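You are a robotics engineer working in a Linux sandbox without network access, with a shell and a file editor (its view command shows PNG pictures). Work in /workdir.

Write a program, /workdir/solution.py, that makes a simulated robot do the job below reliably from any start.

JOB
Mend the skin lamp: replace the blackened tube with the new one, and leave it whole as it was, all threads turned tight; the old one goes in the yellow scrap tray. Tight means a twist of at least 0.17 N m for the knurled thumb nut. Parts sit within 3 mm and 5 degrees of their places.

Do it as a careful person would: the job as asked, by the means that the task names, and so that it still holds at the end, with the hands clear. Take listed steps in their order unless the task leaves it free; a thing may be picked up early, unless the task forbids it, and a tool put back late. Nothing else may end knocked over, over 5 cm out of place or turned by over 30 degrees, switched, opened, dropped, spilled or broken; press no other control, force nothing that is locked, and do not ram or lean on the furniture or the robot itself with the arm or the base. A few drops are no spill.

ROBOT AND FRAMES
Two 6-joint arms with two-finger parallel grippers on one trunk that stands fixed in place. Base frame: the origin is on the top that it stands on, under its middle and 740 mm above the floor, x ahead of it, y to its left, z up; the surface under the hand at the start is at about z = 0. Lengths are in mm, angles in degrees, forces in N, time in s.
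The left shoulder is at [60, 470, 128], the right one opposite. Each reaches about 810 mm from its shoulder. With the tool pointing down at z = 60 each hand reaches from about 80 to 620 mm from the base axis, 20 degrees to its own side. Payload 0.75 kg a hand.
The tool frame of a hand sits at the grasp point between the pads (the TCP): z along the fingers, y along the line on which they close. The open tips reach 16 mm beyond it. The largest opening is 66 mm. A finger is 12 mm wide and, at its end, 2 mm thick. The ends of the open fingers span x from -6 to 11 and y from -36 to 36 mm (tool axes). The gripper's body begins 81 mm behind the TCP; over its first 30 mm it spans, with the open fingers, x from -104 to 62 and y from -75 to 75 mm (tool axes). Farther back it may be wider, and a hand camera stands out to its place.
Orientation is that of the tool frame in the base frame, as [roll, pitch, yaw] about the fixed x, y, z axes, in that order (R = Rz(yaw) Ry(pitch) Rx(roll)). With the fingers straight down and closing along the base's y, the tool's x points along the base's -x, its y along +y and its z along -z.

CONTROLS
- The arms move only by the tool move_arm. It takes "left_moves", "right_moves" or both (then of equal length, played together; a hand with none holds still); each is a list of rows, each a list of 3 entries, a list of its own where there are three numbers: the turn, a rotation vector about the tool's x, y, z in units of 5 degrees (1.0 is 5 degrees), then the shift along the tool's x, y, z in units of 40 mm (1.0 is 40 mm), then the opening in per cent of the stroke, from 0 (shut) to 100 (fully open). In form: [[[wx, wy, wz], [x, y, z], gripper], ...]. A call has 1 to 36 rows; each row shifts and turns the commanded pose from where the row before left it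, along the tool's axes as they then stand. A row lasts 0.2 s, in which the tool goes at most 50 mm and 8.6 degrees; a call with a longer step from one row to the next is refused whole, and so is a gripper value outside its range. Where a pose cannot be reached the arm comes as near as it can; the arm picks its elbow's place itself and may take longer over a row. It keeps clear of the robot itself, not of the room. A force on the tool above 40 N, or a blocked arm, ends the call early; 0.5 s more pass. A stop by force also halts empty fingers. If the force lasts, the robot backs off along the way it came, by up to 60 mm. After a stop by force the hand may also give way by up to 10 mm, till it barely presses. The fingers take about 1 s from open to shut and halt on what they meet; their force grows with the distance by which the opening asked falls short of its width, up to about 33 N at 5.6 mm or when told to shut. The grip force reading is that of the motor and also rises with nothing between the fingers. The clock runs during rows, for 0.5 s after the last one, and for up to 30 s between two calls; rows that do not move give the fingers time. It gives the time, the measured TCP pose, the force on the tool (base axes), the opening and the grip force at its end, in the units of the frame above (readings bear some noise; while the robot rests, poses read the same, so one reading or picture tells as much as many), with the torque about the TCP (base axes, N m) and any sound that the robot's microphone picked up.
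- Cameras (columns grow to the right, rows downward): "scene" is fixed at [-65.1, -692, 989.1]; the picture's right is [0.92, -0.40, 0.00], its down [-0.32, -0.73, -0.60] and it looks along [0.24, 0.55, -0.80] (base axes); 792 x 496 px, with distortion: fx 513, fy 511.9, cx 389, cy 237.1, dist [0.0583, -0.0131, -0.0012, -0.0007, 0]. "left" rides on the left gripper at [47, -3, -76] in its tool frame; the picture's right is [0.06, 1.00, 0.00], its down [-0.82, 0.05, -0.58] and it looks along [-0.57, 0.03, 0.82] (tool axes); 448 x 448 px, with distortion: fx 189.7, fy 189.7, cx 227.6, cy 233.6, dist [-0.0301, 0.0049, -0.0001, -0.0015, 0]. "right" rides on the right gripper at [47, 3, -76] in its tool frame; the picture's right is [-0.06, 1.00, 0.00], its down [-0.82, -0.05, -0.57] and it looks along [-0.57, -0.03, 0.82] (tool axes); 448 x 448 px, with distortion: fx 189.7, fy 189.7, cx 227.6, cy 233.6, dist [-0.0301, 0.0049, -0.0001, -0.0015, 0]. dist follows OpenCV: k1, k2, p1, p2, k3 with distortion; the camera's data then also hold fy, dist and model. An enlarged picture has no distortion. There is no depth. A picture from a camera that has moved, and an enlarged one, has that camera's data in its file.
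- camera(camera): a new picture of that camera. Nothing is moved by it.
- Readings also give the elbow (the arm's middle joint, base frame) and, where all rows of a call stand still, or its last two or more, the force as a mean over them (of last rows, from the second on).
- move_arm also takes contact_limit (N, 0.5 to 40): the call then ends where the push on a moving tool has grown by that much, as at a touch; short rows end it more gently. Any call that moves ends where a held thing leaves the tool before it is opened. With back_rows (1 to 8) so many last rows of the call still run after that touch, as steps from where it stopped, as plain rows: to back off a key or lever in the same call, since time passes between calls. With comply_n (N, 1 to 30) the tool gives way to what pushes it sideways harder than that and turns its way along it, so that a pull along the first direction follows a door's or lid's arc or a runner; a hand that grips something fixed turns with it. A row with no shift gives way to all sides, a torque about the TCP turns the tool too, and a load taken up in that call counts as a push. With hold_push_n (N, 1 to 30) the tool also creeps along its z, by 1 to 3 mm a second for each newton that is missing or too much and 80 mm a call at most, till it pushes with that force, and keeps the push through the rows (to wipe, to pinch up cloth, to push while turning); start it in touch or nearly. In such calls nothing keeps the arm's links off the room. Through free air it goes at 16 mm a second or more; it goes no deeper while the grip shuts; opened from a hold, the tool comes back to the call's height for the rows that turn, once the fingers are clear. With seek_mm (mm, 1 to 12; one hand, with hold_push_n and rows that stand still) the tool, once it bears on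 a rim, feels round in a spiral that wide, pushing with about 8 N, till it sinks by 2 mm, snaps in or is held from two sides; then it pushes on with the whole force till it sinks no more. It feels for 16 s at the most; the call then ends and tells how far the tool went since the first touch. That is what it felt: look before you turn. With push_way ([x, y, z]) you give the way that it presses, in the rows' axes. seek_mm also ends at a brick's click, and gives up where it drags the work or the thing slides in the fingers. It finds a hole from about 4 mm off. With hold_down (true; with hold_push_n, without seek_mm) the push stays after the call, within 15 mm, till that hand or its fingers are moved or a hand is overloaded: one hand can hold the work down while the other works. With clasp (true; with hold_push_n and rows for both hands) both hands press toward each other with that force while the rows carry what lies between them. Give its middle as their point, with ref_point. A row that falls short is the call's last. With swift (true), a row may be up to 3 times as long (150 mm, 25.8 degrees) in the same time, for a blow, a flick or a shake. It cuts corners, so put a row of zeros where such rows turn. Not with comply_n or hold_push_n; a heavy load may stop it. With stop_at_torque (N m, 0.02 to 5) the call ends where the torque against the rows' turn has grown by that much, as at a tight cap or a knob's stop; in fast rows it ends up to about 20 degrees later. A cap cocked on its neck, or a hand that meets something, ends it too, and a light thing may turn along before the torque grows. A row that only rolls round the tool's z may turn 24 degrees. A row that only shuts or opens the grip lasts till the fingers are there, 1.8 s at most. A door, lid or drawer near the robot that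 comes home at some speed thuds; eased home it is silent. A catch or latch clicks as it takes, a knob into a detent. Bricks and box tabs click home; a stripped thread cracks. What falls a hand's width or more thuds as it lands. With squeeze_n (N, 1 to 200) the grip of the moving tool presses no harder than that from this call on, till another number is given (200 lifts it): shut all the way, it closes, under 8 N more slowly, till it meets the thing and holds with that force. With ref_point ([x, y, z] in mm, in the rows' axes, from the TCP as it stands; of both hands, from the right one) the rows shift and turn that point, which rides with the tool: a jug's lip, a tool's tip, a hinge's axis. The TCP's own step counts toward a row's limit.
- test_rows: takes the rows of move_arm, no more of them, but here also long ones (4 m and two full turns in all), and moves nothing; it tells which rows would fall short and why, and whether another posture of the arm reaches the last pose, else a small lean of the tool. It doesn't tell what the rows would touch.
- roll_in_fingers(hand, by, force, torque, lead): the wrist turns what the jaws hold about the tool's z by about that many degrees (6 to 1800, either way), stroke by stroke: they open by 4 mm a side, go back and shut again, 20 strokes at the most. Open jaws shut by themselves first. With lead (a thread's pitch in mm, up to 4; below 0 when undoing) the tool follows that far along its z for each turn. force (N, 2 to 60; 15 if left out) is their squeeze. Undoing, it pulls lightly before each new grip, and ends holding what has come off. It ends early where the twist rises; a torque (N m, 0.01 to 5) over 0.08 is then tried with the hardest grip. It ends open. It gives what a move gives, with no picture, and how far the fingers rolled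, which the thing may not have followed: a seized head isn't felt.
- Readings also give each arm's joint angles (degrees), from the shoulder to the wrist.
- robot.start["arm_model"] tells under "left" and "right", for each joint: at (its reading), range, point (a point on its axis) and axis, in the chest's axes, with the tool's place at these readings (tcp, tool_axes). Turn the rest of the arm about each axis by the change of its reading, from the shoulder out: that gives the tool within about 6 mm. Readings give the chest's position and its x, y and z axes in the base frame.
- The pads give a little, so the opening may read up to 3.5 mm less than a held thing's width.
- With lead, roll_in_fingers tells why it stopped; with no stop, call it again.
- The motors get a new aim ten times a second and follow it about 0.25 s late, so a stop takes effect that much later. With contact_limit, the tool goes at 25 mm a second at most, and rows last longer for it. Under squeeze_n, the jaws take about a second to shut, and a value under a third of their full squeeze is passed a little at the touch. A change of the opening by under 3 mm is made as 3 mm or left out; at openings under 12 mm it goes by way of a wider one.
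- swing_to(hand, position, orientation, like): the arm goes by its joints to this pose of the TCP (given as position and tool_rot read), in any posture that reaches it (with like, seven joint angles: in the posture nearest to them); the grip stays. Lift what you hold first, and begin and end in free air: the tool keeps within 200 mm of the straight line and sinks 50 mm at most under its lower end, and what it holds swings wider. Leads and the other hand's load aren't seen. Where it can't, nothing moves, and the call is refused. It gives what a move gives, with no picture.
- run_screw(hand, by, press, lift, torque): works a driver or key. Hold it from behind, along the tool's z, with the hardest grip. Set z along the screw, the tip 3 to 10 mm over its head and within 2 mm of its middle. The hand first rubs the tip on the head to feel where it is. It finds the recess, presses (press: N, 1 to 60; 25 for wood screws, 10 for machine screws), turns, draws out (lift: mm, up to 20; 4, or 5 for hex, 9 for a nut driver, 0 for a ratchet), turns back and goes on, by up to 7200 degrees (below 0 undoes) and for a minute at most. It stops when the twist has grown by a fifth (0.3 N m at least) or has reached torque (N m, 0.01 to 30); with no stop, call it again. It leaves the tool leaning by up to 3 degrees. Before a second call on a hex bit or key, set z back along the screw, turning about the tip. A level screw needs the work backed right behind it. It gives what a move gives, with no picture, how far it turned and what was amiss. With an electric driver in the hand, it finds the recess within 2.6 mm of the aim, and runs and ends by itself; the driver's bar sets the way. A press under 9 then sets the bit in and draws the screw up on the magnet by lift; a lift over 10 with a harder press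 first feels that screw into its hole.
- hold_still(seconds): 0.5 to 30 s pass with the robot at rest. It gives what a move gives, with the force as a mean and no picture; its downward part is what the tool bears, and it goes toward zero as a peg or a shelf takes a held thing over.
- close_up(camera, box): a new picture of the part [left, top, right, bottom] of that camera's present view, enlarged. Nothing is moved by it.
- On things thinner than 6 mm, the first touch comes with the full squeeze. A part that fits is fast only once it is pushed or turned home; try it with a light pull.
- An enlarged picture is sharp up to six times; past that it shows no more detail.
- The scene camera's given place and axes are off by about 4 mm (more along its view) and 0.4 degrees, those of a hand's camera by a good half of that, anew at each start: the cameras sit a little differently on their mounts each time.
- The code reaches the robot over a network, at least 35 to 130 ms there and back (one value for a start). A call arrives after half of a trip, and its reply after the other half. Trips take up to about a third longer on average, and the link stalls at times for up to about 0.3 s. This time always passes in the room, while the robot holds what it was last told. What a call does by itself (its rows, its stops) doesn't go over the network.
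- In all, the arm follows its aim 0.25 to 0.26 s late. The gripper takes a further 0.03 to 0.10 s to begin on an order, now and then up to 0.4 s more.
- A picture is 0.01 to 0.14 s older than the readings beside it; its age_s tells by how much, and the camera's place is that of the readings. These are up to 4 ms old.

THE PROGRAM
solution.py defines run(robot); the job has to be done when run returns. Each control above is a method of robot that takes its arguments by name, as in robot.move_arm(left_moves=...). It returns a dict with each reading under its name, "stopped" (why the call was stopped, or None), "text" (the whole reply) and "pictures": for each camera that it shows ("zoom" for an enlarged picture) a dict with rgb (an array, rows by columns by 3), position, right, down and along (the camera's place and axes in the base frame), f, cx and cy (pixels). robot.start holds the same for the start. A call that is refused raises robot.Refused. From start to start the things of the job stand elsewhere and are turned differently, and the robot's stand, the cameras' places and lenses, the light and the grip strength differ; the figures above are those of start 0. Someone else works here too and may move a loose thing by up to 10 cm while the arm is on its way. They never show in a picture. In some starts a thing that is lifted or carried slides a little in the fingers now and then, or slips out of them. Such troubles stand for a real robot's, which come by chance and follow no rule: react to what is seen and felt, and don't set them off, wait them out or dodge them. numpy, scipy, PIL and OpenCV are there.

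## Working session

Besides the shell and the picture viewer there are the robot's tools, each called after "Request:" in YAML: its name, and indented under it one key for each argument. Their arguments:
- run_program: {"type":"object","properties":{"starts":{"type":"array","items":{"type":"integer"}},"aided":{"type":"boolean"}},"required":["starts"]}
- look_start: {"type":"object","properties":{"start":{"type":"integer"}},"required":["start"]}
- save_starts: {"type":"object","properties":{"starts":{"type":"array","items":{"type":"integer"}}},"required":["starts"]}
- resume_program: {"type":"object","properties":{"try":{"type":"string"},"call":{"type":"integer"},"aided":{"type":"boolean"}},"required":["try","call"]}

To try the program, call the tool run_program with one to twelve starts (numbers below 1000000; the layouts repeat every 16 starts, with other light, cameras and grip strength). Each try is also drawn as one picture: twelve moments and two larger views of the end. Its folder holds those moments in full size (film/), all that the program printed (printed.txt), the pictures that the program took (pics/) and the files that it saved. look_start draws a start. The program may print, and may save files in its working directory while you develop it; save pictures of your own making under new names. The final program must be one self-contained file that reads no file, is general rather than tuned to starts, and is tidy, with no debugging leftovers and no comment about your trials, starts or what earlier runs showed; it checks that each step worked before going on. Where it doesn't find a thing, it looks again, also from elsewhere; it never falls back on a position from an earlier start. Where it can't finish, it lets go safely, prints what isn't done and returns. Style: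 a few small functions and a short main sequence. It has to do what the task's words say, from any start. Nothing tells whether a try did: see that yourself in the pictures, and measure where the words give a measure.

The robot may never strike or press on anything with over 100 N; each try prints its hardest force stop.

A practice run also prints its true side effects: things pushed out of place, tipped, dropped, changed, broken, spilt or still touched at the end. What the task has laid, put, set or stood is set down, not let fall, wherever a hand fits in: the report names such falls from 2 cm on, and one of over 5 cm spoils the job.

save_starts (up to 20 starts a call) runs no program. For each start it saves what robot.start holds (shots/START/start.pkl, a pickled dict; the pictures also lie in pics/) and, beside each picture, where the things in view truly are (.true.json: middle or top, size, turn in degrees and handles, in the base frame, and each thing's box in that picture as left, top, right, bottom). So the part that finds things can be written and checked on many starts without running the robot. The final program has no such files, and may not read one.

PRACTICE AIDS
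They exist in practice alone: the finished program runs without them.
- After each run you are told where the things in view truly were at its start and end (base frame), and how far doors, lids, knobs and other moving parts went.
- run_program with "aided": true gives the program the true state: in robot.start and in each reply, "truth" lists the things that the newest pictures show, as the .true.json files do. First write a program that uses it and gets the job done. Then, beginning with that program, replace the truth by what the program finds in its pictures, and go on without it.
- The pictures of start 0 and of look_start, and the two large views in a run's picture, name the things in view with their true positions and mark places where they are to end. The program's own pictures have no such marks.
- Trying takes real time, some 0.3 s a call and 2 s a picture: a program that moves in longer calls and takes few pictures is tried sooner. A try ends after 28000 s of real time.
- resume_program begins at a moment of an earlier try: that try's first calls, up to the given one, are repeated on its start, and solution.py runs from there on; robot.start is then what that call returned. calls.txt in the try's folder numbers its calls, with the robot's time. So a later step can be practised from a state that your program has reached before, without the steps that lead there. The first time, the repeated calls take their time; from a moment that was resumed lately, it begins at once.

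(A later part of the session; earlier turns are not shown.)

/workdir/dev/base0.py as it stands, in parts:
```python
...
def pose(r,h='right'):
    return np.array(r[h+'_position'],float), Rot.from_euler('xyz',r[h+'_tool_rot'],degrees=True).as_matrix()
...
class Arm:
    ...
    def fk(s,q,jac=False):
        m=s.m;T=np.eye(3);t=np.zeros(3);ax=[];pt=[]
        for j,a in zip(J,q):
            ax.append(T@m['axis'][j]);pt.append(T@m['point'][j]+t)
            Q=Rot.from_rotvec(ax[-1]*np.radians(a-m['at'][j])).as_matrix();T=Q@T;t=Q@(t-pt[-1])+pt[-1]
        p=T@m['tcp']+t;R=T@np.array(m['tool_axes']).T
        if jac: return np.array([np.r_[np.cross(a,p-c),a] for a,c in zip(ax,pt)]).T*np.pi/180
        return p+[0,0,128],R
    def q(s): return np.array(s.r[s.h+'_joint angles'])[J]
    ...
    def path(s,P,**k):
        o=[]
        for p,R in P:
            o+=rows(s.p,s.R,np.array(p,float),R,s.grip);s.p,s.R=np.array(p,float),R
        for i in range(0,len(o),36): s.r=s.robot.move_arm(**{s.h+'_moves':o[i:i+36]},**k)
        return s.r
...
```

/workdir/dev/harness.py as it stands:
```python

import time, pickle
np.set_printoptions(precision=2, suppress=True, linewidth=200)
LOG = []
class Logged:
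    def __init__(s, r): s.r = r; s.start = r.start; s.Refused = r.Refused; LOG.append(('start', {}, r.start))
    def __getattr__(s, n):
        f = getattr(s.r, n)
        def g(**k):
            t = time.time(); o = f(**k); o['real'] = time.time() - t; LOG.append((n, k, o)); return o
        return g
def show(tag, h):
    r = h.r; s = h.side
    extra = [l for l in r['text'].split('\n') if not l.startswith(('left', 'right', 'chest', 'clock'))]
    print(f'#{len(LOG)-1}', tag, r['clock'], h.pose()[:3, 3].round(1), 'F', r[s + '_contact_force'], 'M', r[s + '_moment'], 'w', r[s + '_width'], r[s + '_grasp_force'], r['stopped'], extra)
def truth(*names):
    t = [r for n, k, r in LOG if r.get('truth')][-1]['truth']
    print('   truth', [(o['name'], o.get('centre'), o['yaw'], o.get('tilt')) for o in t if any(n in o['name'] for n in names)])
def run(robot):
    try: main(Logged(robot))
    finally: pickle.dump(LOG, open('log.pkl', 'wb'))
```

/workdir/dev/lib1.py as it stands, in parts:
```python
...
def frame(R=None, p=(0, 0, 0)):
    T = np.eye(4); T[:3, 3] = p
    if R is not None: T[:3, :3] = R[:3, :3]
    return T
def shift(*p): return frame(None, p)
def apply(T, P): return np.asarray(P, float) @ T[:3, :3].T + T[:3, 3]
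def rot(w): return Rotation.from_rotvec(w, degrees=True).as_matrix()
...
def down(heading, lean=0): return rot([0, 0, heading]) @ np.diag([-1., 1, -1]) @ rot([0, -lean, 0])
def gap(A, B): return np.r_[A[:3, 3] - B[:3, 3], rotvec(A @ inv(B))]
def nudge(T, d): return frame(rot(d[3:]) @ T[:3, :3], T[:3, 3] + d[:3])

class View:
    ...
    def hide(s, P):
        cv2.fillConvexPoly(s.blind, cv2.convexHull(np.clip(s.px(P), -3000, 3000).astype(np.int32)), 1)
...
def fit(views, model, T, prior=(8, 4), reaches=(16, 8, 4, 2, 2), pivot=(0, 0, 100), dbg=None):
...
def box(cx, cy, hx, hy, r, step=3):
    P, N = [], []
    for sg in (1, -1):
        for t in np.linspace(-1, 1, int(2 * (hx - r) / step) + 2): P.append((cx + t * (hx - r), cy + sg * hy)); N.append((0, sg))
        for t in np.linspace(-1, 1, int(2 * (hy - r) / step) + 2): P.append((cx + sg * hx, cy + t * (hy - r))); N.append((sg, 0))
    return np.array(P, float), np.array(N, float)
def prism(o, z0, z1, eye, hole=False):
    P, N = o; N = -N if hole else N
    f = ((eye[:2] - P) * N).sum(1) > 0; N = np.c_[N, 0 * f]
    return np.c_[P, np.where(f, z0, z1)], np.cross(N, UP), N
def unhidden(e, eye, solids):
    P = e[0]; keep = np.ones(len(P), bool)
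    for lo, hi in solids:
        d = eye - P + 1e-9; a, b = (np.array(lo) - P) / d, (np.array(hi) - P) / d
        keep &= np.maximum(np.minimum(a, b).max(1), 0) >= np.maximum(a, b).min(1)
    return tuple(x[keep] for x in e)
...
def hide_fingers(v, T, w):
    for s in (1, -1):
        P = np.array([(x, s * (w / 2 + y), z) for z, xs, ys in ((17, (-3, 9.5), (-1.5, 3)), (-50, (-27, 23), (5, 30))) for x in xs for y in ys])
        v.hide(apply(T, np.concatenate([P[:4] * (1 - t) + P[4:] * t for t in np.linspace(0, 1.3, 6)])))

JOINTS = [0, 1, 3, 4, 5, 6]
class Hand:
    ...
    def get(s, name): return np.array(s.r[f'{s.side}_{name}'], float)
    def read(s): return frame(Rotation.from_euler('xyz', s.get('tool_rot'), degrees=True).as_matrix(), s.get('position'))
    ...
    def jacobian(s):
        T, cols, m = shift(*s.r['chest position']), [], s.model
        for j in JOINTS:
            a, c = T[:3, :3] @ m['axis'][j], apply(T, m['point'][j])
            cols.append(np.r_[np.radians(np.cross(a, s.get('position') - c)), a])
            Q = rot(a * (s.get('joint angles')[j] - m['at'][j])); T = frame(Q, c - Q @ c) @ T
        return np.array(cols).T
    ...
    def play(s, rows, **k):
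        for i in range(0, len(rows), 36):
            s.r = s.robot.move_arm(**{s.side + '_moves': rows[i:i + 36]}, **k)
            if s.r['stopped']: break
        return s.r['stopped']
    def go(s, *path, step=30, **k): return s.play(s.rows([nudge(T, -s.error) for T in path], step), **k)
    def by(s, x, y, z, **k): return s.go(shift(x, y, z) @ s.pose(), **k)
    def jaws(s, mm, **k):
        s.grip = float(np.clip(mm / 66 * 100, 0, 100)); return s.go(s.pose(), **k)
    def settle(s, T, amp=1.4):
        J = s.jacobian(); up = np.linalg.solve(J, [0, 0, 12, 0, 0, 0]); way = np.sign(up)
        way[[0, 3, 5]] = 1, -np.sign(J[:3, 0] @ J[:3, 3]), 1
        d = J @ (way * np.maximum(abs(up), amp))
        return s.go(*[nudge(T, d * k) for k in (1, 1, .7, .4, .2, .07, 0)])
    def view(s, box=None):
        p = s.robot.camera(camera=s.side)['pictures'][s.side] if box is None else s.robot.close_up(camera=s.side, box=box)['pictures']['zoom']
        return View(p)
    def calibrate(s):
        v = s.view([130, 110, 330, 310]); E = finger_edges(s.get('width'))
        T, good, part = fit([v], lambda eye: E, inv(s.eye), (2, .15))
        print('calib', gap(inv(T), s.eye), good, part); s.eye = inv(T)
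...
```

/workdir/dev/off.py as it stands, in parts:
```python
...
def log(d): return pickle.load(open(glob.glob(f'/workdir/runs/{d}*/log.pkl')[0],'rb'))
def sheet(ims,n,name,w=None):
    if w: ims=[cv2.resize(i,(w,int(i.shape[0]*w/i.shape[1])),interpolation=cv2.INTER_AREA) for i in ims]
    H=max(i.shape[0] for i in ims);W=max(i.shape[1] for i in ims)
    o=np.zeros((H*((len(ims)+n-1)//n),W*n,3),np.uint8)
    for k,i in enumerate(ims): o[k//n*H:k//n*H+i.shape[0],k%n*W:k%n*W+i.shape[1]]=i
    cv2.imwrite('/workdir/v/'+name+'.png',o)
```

View /workdir/v/a.png

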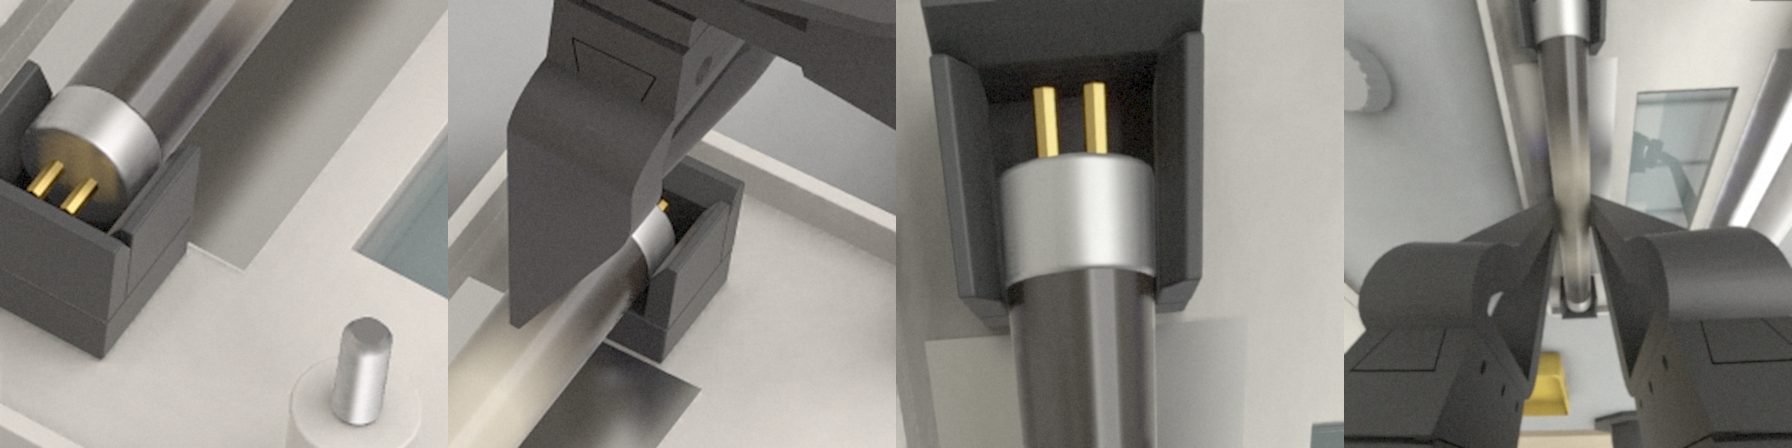

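```bash
cd /workdir && cat > /tmp/a.py <<'EOF'
import sys; sys.path.insert(0,'/workdir/dev')
from off import *
import base0
from base0 import Arm,pose
class Rb: pass
for run in ('003_start4','004_start8','004_start10','005'):
    L=log(run);rb=Rb();rb.start=L[0][2];a=Arm(rb);p,R=pose(a.r);R=np.diag([-1.,1,-1]);D=[]
    for n,k,r in L:
        if n.startswith('roll'): break
        if n=='move_arm':
            for w,t,g in k['right_moves']: p=p+R@np.array(t)*40;R=R@Rot.from_rotvec(np.array(w)*5,degrees=True).as_matrix()
            a.r=r;Jc=a.fk(a.q(),True);P,Q=pose(r)
            tau=(Jc*180/np.pi).T@np.r_[np.array(r['right_contact_force'])/1000,r['right_moment']]
            D.append((np.linalg.inv(Jc),np.r_[p-P,Rot.from_matrix(R@Q.T).as_rotvec()],tau))
    A=[];b=[]
    for Ji,e,tau in D:
        A.append(np.c_[Ji[:,:3],np.diag(tau),np.eye(6)]);b.append(Ji@e)
    A=np.concatenate(A);b=np.concatenate(b);x=np.linalg.solve(A.T@A+np.eye(15)*1e-3,A.T@b)
    print(run,x[:3],'deg/Nm',x[3:9],'off',x[9:],'res',(b-A@x).reshape(-1,6).std(0),'lag sd',(b-A[:,:3]@x[:3]).reshape(-1,6).std(0))
    T=np.array([d[2] for d in D]);print(np.percentile(T,[5,95],axis=0));print(np.percentile((b-A[:,:3]@x[:3]).reshape(-1,6),[5,95],axis=0))
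EOF
python3 /tmp/a.py
```

```text
003_start4 [ 2.78  0.54 -7.29] deg/Nm [-0.53  0.22 -0.18  0.05 -0.08 -4.47] off [ 0.38 -0.73 -0.91  0.11  0.76  0.25] res [0.21 0.24 0.14 0.04 0.14 0.29] lag sd [0.24 0.26 0.32 0.04 0.16 0.31]
[[-0.33 -0.81 -2.03 -0.18 -0.87 -0.03]
 [ 0.29  0.58  2.61  0.35  1.6   0.05]]
[[ 0.09 -1.15 -1.46  0.03  0.39 -0.27]
 [ 0.72 -0.24 -0.5   0.15  0.84  0.69]]
004_start8 [ 0.35  0.02 -2.98] deg/Nm [-0.41 -0.16 -0.11 -0.05  0.04 -1.92] off [-0.01 -0.59 -0.23  0.2  -0.08  0.15] res [0.18 0.33 0.21 0.13 0.26 0.26] lag sd [0.2  0.34 0.27 0.13 0.26 0.27]
[[-0.35 -0.52 -2.79 -0.23 -1.63 -0.05]
 [ 0.3   0.94  2.81  0.25  1.33  0.05]]
[[-0.33 -1.27 -0.76 -0.   -0.53 -0.32]
 [ 0.28 -0.1   0.17  0.34  0.23  0.54]]
004_start10 [ 1.13 -1.43 -4.23] deg/Nm [-0.21 -0.16 -0.13 -0.13  0.05  0.17] off [ 0.34 -0.52 -0.43 -0.02 -0.01  0.31] res [0.15 0.35 0.24 0.11 0.22 0.19] lag sd [0.15 0.36 0.33 0.11 0.23 0.19]
[[-0.35 -0.66 -3.08 -0.18 -1.76 -0.05]
 [ 0.21  1.2   3.4   0.11  1.53  0.05]]
[[ 0.11 -1.09 -0.93 -0.13 -0.4   0.01]
 [ 0.53  0.07  0.11  0.1   0.32  0.6 ]]
005 [ 1.19 -0.17 -6.2 ] deg/Nm [-0.01 -0.22 -0.24 -0.44  0.04  1.48] off [ 0.25 -0.8  -0.37  0.08  0.21  0.4 ] res [0.23 0.32 0.19 0.2  0.23 0.25] lag sd [0.23 0.39 0.42 0.21 0.23 0.25]
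[[-0.21 -1.86 -2.8  -0.24 -1.28 -0.07]
 [ 0.39  0.78  2.86  0.21  1.57  0.  ]]
[[-0.1  -1.22 -1.18 -0.23 -0.04  0.03]
 [ 0.68 -0.26  0.22  0.4   0.7   0.75]]
```

```bash
cd /workdir && cat >> dev/lib1.py <<'EOF'
def join(parts): return [np.concatenate(a) for a in zip(*parts)]
def body(eye):
    cr = join([prism(box(u * 68.5, v * 50, 10.5, 12, 1.5, 1.5), 14, 36, eye) for u in (-1, 1) for v in (-1, 1)])
    cr = [x[cr[0][:, 0] * cr[2][:, 0] >= 0] for x in cr]
    tubes = [((-74, v - 8, 22), (74, v + 8, 35.9)) for v in (-50, 50)]
    return [(*prism(box(0, 0, 47, 21, 2, 2), 14, 14, eye), 'light', -1.5), (*unhidden(cr, eye, tubes), 'light', -1),
            (*prism(box(0, 0, 100, 76, 10), 22, 22, eye), 'light', 3), (*prism(box(0, 0, 97, 73, 10), 22, 22, eye), 'light', -3)]
EOF
cat > /tmp/a.py <<'EOF'
import sys; sys.path.insert(0,'/workdir/dev')
from off import *
from lib1 import *
LAMP=frame(rot([0,0,90]),[133,-143,0])
L=log('007');ims=[];stats={}
pic=lambda i:list(L[i][2]['pictures'].values())[0]
for i in (162,165,168,171,174,177,180):
  r=L[i-1][2];H=frame(Rot.from_euler('xyz',r['right_tool_rot'],degrees=True).as_matrix(),r['right_position'])
  T=None
  for j in (i,i+1):
    v=View(pic(j));X=inv(H)@v.pose;hide_fingers(v,inv(X),66);d={}
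    if T is None: T=inv(nudge(H,np.array([0,8,1.3,1.3,-3.6,3.4]))@X)@LAMP
    T,g,p=fit([v],body,T,(3,1.5),reaches=(8,4,2,2),dbg=d);print(j,gap(LAMP@inv(X@T),H),g,round(p,2))
    for t,N,P,m,e in zip(d['tag'],d['N'],d['P'],d['mm'],d['r']):
        if abs(e)<2.5: stats.setdefault((int(t),int(abs(N[1])),round(float(P@N),1),int(P[2]),bool((inv(T)[:3,3]-P)@N>0)),[]).append(m)
    im=cv2.resize(pic(j)['rgb'][:,:,::-1],None,fx=2,fy=2)
    for u,e in zip(d['M'][0][2],d['r']): cv2.circle(im,tuple((u*2+1).astype(int)),1,(0,200,0) if abs(e)<.8 else (0,0,255),-1)
    ims.append(im)
for k in sorted(stats): print(k,len(stats[k]),np.median(stats[k]).round(2),np.std(stats[k]).round(2))
sheet([ims[1],ims[4]],2,'a')
EOF
python3 /tmp/a.py
```

```text
162 [-1.74  7.5   1.85  1.02 -5.7   2.55] 531 0.76
163 [ 3.05  7.56  1.54  1.18 -3.97  2.66] 543 0.78
165 [ 1.84  7.77  1.51  1.41 -3.43  3.  ] 499 0.82
166 [ 1.43  7.45  1.53  1.65 -3.62  3.01] 337 0.84
168 [ 2.2   8.16  0.28  0.87 -3.38  3.03] 417 0.8
169 [ 1.6   7.92  0.12  0.96 -3.72  3.16] 243 0.82
171 [ 1.35  7.52  0.    1.12 -3.11  3.52] 329 0.81
172 [ 0.65  9.02  0.18  0.79 -3.67  3.48] 194 0.79
174 [ 2.18  7.11  0.16  0.58 -3.55  3.44] 463 0.82
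175 [ 2.57  6.76 -0.58  0.89 -3.26  3.48] 287 0.75
177 [ 0.9   7.37  0.57  0.71 -3.44  3.2 ] 401 0.81
178 [-1.1   7.42  0.56  0.73 -4.56  3.21] 192 0.86
180 [-1.36  8.16  0.69  0.86 -3.79  3.02] 363 0.81
181 [-2.15  8.21  0.82  0.84 -4.26  3.  ] 153 0.85
(0, 0, 47.0, 14, False) 311 0.1 0.41
(0, 0, 47.0, 14, True) 110 -0.26 0.24
(0, 1, 21.0, 14, False) 773 -0.04 0.22
(0, 1, 21.0, 14, True) 274 -0.05 0.11
(1, 0, 79.0, 14, True) 19 0.51 0.23
(1, 0, 79.0, 36, False) 262 0.89 1.01
(1, 1, -38.0, 14, True) 259 -0.07 0.36
(1, 1, -38.0, 36, False) 131 -0.2 0.27
(1, 1, 62.0, 36, False) 310 -0.02 0.54
(2, 0, 100.0, 22, False) 390 0.07 0.45
(2, 0, 100.0, 22, True) 86 0.22 0.23
(2, 1, 76.0, 22, False) 925 0.1 0.29
(3, 0, 97.0, 22, False) 533 -0.24 0.74
(3, 0, 97.0, 22, True) 88 -0.03 0.09
(3, 1, 73.0, 22, False) 928 -0.15 0.2
```

View /workdir/v/a.png

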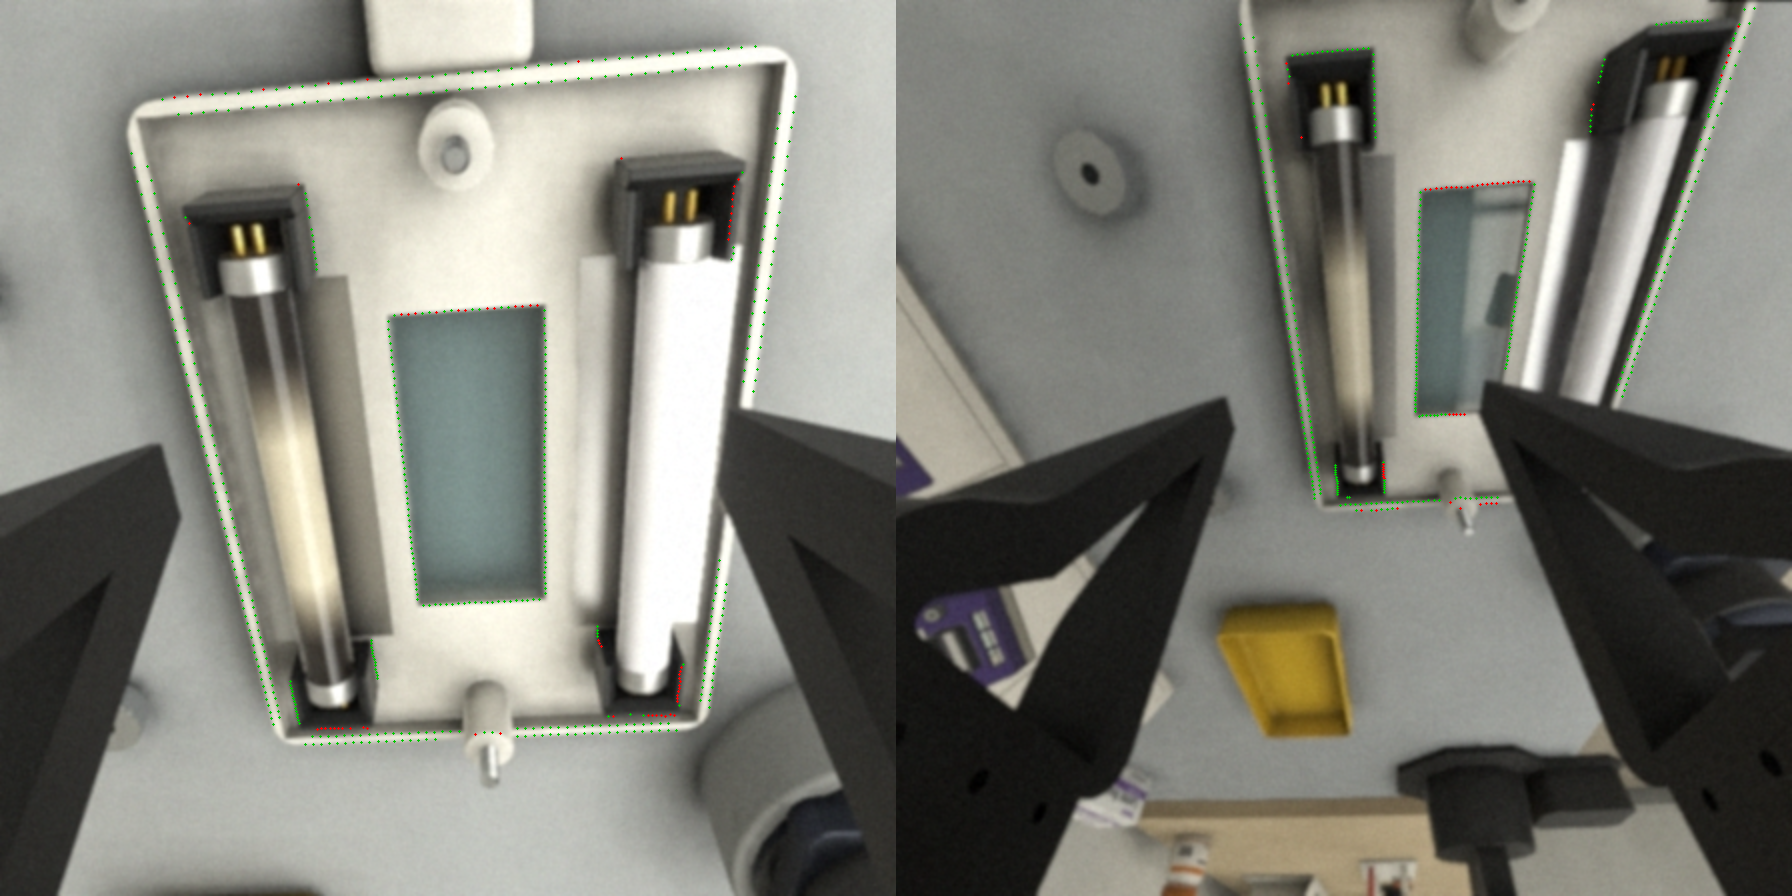

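```bash
cd /workdir && cat > /tmp/a.py <<'EOF'
import sys; sys.path.insert(0,'/workdir/dev')
from off import *
from lib1 import *
D=pickle.load(open('/tmp/D.pkl','rb'))
class Rb: pass
for run in D:
    rb=Rb();rb.start=log(run)[0][2];h=Hand(rb,'right');print(run)
    for r,H,Ht,ni,p in D[run][:34:2]:
        h.r=r;print(np.array(r['right_joint angles'])[JOINTS].round(),np.linalg.solve(h.jacobian(),gap(Ht,H)))
EOF
python3 /tmp/a.py
```

```text
004_start8
[ 74. -18. 114.  -1.  84. -16.] [-1.07 -0.41  0.59  0.99  0.71 -1.29]
[ 74. -13. 127.  -1.  66. -16.] [-1.47 -0.32  0.54  1.21  0.78 -1.69]
[ 74. -13. 128.  -1.  66.  29.] [-1.47 -0.28  0.46  1.21  0.8  -1.7 ]
[ 74. -13. 128.  -1.  66.  74.] [-1.06 -0.22  0.43  0.81  0.76 -1.08]
[ 74. -12. 128.  -1.  65. -61.] [ 1.23 -1.2   1.02 -1.4   0.46  2.42]
[ 78.   2. 111.  -1.  67. -12.] [-1.28 -0.35  0.6   1.24  0.7  -1.54]
[ 70.   5. 108.  -1.  68. -20.] [-1.32 -0.17  0.41  1.42  0.76 -1.65]
[ 78.  -0. 102.  -1.  80. -12.] [-1.19 -0.3   0.52  1.19  0.86 -1.47]
[ 80.  15.  80.  -1.  85. -10.] [-1.   -0.13  0.34  1.17  0.88 -1.29]
[ 80.  18.  89.  -1.  74. -10.] [-1.06 -0.36  0.71  1.2   0.64 -1.29]
[80. 18. 90. -1. 73. 80.] [-0.74 -0.12  0.36  0.71  0.98 -0.92]
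[ 80.  18.  89.  -1.  73. 160.] [-0.94  0.27 -0.18  1.    1.51 -1.08]
[ 78.   1. 105.  -1.  74.  78.] [-0.9  -0.07  0.27  0.86  1.05 -1.09]
[ 74. -12. 127.  -1.  66. -15.] [-1.52 -0.32  0.44  1.22  0.9  -1.75]
[ 69. -28. 134.   7.  56. -25.] [-1.65 -0.19  0.44  1.69  0.86 -2.13]
[ 40. -16. 123.  -0.  73. -49.] [-1.47  0.64 -1.24  1.07  2.23 -1.75]
[ 20. -26. 130.  -0.  75. -90.] [-1.6   0.41 -0.43  1.45  1.06 -1.77]
004_start10
[ 74. -18. 114.  -1.  84. -16.] [ 2.91 -0.51  0.18 -3.81 -2.24  1.04]
[ 74. -13. 126.  -1.  66. -16.] [ 2.9  -0.18 -0.03 -3.66 -2.21  0.99]
[ 74. -13. 128.  -1.  66.  29.] [ 2.43  0.02 -0.37 -3.14 -1.77  0.27]
[ 74. -13. 128.  -1.  66.  74.] [ 2.77  0.11 -0.42 -3.38 -1.76  0.64]
[ 74. -12. 128.  -1.  66. -61.] [ 2.82 -0.14 -0.14 -3.66 -2.04  0.86]
[ 78.   2. 111.  -1.  68. -12.] [ 2.28  0.01 -0.38 -3.46 -1.93  0.23]
[ 70.   5. 108.  -1.  68. -20.] [ 2.19 -0.05 -0.23 -3.43 -1.9   0.1 ]
[ 78.   0. 101.  -1.  80. -12.] [ 2.21  0.   -0.38 -3.54 -1.86  0.29]
[ 80.  15.  80.  -1.  86. -10.] [ 1.95  0.18 -0.72 -3.5  -1.68  0.04]
[ 80.  17.  90.  -1.  73. -10.] [ 2.11  0.09 -0.5  -3.56 -1.87  0.13]
[80. 18. 89. -1. 74. 80.] [ 2.08  0.29 -0.92 -3.36 -1.44  0.  ]
[ 80.  18.  89.  -1.  74. 160.] [ 1.94  0.46 -1.13 -3.13 -1.37 -0.23]
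[ 78.   1. 105.  -1.  75.  78.] [ 2.19  0.3  -0.76 -3.34 -1.5   0.18]
[ 74. -12. 127.  -1.  66. -16.] [ 2.94 -0.2  -0.06 -3.71 -2.12  1.03]
[ 69. -28. 134.   8.  56. -25.] [ 3.32 -0.44  0.17 -4.39 -2.54  1.77]
[ 41. -17. 123.  -0.  74. -49.] [ 2.6  -0.67 -0.42 -4.25 -0.67  0.76]
[ 20. -26. 130.  -0.  76. -90.] [10.81 -1.79  0.66 -3.35 -2.98 10.14]
```

```bash
cd /workdir && sed -i 's/box(u \* 68.5, v \* 50, 10.5, 12, 1.5, 1.5), 14, 36/box(u * 69, v * 50, 10.6, 12, 1.5, 1.5), 14, 36.5/' dev/lib1.py && cat > dev/e0.py <<'EOF'
def roll(h,deg,dz=0,per=24,**k):
    n=int(np.ceil(abs(deg)/per)); return h.play([[[0,0,deg/n/5],[0,0,dz/n/40],h.grip]]*n,**k)
def loc(h,model,O,prior=(3,1),wide=False,box=None,hide=()):
    v=h.view(box); hide_fingers(v,inv(h.eye),h.get('width'))
    for P in hide: v.hide(P)
    offs=[(0,0)]+([(x,y) for x in (-12,0,12) for y in (-12,0,12)] if wide else [])
    T,g,p=max((fit([v],model,inv(shift(x,y,0)@h.pose()@h.eye)@O,prior,reaches=(16,8,4,2,2) if wide else (8,4,2,2)) for x,y in offs),key=lambda a:a[1])
    h.error=gap(O@inv(h.eye@T),h.read()); print('  loc',h.side,h.error,g,round(p,2))
def exact(h,T,tol=.6,n=6):
    for i in range(n):
        h.settle(T); d=gap(h.pose(),T)
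        if norm(d[:2])<tol and abs(d[2])<2 and norm(d[3:])<tol: break
    print('  exact',i+1,d)
def resume(robot,first='007_start10'):
    L=pickle.load(open(f'/workdir/runs/{first}/log.pkl','rb'))
    now=robot.start; robot.start=L[0][2]
    H=[Hand(robot,s) for s in ('right','left')]
    for h in H: h.r=now; h.grip=float(min(100,h.get('width')/.66))
    H[0].eye=nudge(H[0].eye,np.array([-.13,-.45,.56,0,0,.19]))
    return H
EOF
cat > dev/e.py <<'EOF'
def main(robot):
    LAMP=frame(rot([0,0,90]),[133,-143,0])
    h,l=resume(robot); h.error=np.array([1.8,8,.3,1,-3.6,3.1])
    loc(h,body,LAMP)
    T=frame(down(-80,-10),apply(LAMP,[-62,-20,80])); h.go(shift(0,0,30)@T); loc(h,body,LAMP); exact(h,T,1); loc(h,body,LAMP); h.jaws(0)
    T=frame(down(-80,-10),apply(LAMP,[-62,-20,45]))@shift(-3,0,-16); exact(h,T,1)
    h.by(0,0,-20,step=8); h.by(0,0,-25,step=3,contact_limit=8); show('touch',h)
    l.go(frame(down(-50),(250,300,220))); l.jaws(40); l.calibrate(); l.grip=100
    G=frame(down(-90,40),apply(LAMP,[10,-50,30]))@shift(-3,0,-7)
    l.go(shift(0,120,110)@G); loc(l,body,LAMP,(8,4),True)
    l.go(shift(0,20,50)@G); loc(l,body,LAMP,(5,2),True); 
    exact(l,shift(0,0,30)@G,1); loc(l,body,LAMP); l.jaws(30); exact(l,shift(0,0,30)@G,1)
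    l.by(0,0,-30,step=8); show('at',l); robot.camera(camera='scene')
    h.play([[[0,0,0],[0,0,0],0]]*8,hold_push_n=25,hold_down=True); show('hold',h)
    l.jaws(0,squeeze_n=200); show('grip',l); l.view()
    for i in range(9):
        l.by(0,0,5,step=3); show('pull',l); h.r=l.r; print('      ',h.pose()[:3,3],h.get('contact_force')); l.view(); truth('black','body')
    l.by(0,0,30)
    h.r=l.r; h.by(0,0,60); show('off',h); l.r=h.r
    G=frame(down(-90,40),(254,170,12))@shift(-3,0,-7)
    l.go(shift(0,0,70)@G,step=20); l.view(); l.go(shift(0,0,20)@G); l.by(0,0,-35,step=2,contact_limit=6); show('tray',l); l.view(); truth('black')
    l.jaws(30); l.by(0,0,80); l.go(frame(down(-50),(250,330,220))); show('end',l)
EOF
cat dev/lib1.py dev/harness.py dev/e0.py dev/e.py > solution.py
```

```text
(no output)
```

Request:
resume_program:
  try: "007_start10"
  call: 182
  aided: true

```text
start 10: the program ran to its end; ended at 309 s after 59 calls; force stops 0; side effects: none; picture: runs/009_start10/film.png
truly, at the start (base frame, mm): lamp front cover middle [134.0, -130.0, 43.0], turned -90.0 degrees; white tube middle [84.0, -130.0, 30.0], turned -90.0 degrees; new tube middle [302.0, -351.0, 8.0], turned -165.0 degrees; knurled thumb nut middle [134.0, -43.0, 53.0], turned -90.0 degrees; knurled thumb nut middle [134.0, -217.0, 53.0], turned -90.0 degrees; blackened tube middle [184.0, -130.0, 30.0], turned -90.0 degrees; yellow scrap tray top [254.0, 160.0, 4.0], turned -90.0 degrees; lens tissue box middle [559.0, 420.0, 25.0], turned -79.0 degrees; tube packing rest middle [306.0, -488.0, 10.0], turned -66.0 degrees; skin lamp body middle [134.0, -198.0, 28.0], turned -90.0 degrees; leaflet middle [476.0, -16.0, 133.0], turned -91.0 degrees;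 yellow scrap tray middle [254.0, 160.0, 14.0], turned -90.0 degrees; drying beads tub middle [559.0, 800.0, 45.0], turned -102.0 degrees
truly, at the end (base frame, mm): lamp front cover middle [416.0, -698.0, 22.0], turned 180.0 degrees; white tube middle [81.0, -136.0, 30.0], turned -89.0 degrees; new tube middle [302.0, -351.0, 8.0], turned -165.0 degrees; knurled thumb nut middle [272.0, -51.0, 8.0], turned -161.0 degrees; knurled thumb nut middle [272.0, -203.0, 8.0], turned -162.0 degrees; blackened tube middle [253.0, 159.0, 12.0], turned -92.0 degrees; yellow scrap tray top [261.0, 160.0, 4.0], turned -90.0 degrees; skin lamp body middle [132.0, -203.0, 28.0], turned -89.0 degrees; yellow scrap tray middle [261.0, 160.0, 14.0], turned -90.0 degrees; tube packing rest middle [306.0, -488.0, 10.0], turned -66.0 degrees; leaflet middle [476.0, -16.0, 133.0], turned -91.0 degrees; lens tissue box middle [559.0, 420.0, 25.0], turned -79.0 degrees
, -0.11, 0.16] w 14.3 33.1 None []
       [ 157.31 -203.87   31.08] [-0.7 -7.9 29.1]
   truth [('blackened tube', [184.0, -136.0, 30.0], -89.0, 0), ('skin lamp body', [134.0, -204.0, 28.0], -89.0, 0)]
#38 pull 288.8 [ 183.5 -127.3   39.8] F [2.0, -6.4, -9.9] M [-0.52, -0.14, 0.26] w 14.3 33.7 None []
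       [ 157.31 -203.07   31.08] [-2.  -9.7 33.9]
   truth [('blackened tube', [183.0, -135.0, 30.0], -89.0, 0), ('skin lamp body', [134.0, -203.0, 28.0], -89.0, 0)]
#40 pull 289.8 [ 183.2 -126.1   40.1] F [1.2, -8.0, -11.2] M [-0.51, -0.08, 0.27] w 14.3 33.5 None []
       [ 157.71 -201.97   30.98] [ 0.1 -7.4 29.5]
   truth [('blackened tube', [183.0, -133.0, 30.0], -89.0, 0), ('skin lamp body', [134.0, -202.0, 28.0], -89.0, 0)]
#42 pull 290.8 [ 182.6 -124.6   40.2] F [1.5, -9.5, -13.9] M [-0.48, -0.16, 0.26] w 14.3 33.2 None []
       [ 157.91 -200.67   30.88] [-2.  -8.1 30.5]
   truth [('blackened tube', [183.0, -132.0, 30.0], -89.0, 0), ('skin lamp body', [134.0, -200.0, 28.0], -89.0, 0)]
#44 pull 291.9 [ 182.2 -123.7   40.3] F [2.5, -12.2, -16.7] M [-0.5, -0.19, 0.38] w 14.3 33.1 None []
       [ 157.81 -199.77   30.98] [-1.7 -8.  32.1]
   truth [('blackened tube', [182.0, -131.0, 30.0], -89.0, 0), ('skin lamp body', [134.0, -199.0, 28.0], -89.0, 0)]
#46 pull 292.9 [ 181.4 -122.5   40.3] F [0.4, -9.3, -19.8] M [-0.53, -0.12, 0.34] w 14.3 32.8 None []
       [ 158.11 -198.67   30.88] [-1.9 -7.2 30.6]
   truth [('blackened tube', [182.0, -129.0, 30.0], -88.0, 0), ('skin lamp body', [134.0, -198.0, 28.0], -88.0, 0)]
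#48 pull 293.9 [ 182.  -125.5   62.2] F [0.1, -1.7, -7.1] M [-0.27, -0.04, 0.07] w 14.3 32.6 None ['heard: pop']
       [ 158.11 -198.37   30.78] [ -4.  -10.4  35.2]
   truth [('blackened tube', [183.0, -133.0, 52.0], -89.0, 2), ('skin lamp body', [134.0, -198.0, 28.0], -88.0, 0)]
#51 off 295.9 [ 152.3 -210.3   68.7] F [-0.7, -0.5, -7.4] M [0.22, -0.01, -0.06] w 0.0 26.4 None []
#55 tray 304.4 [256.7 170.6  19.4] F [-0.6, -1.2, -0.6] M [0.18, -0.13, 0.23] w 14.3 33.2 stopped in row 16 (left hand): the force on the tool changed by as much as was asked; the commanded pose now lies on the row's line, as far along as the tool got ["stopped in row 16 (left hand): the force on the tool changed by as much as was asked; the commanded pose now lies on the row's line, as far along as the tool got"]
   truth [('blackened tube', [252.0, 158.0, 13.0], -92.0, 3)]
#59 end 308.7 [247.5 327.7 221.7] F [-1.6, -0.4, -4.6] M [-0.17, -0.09, -0.01] w 30.1 0.0 None []
```

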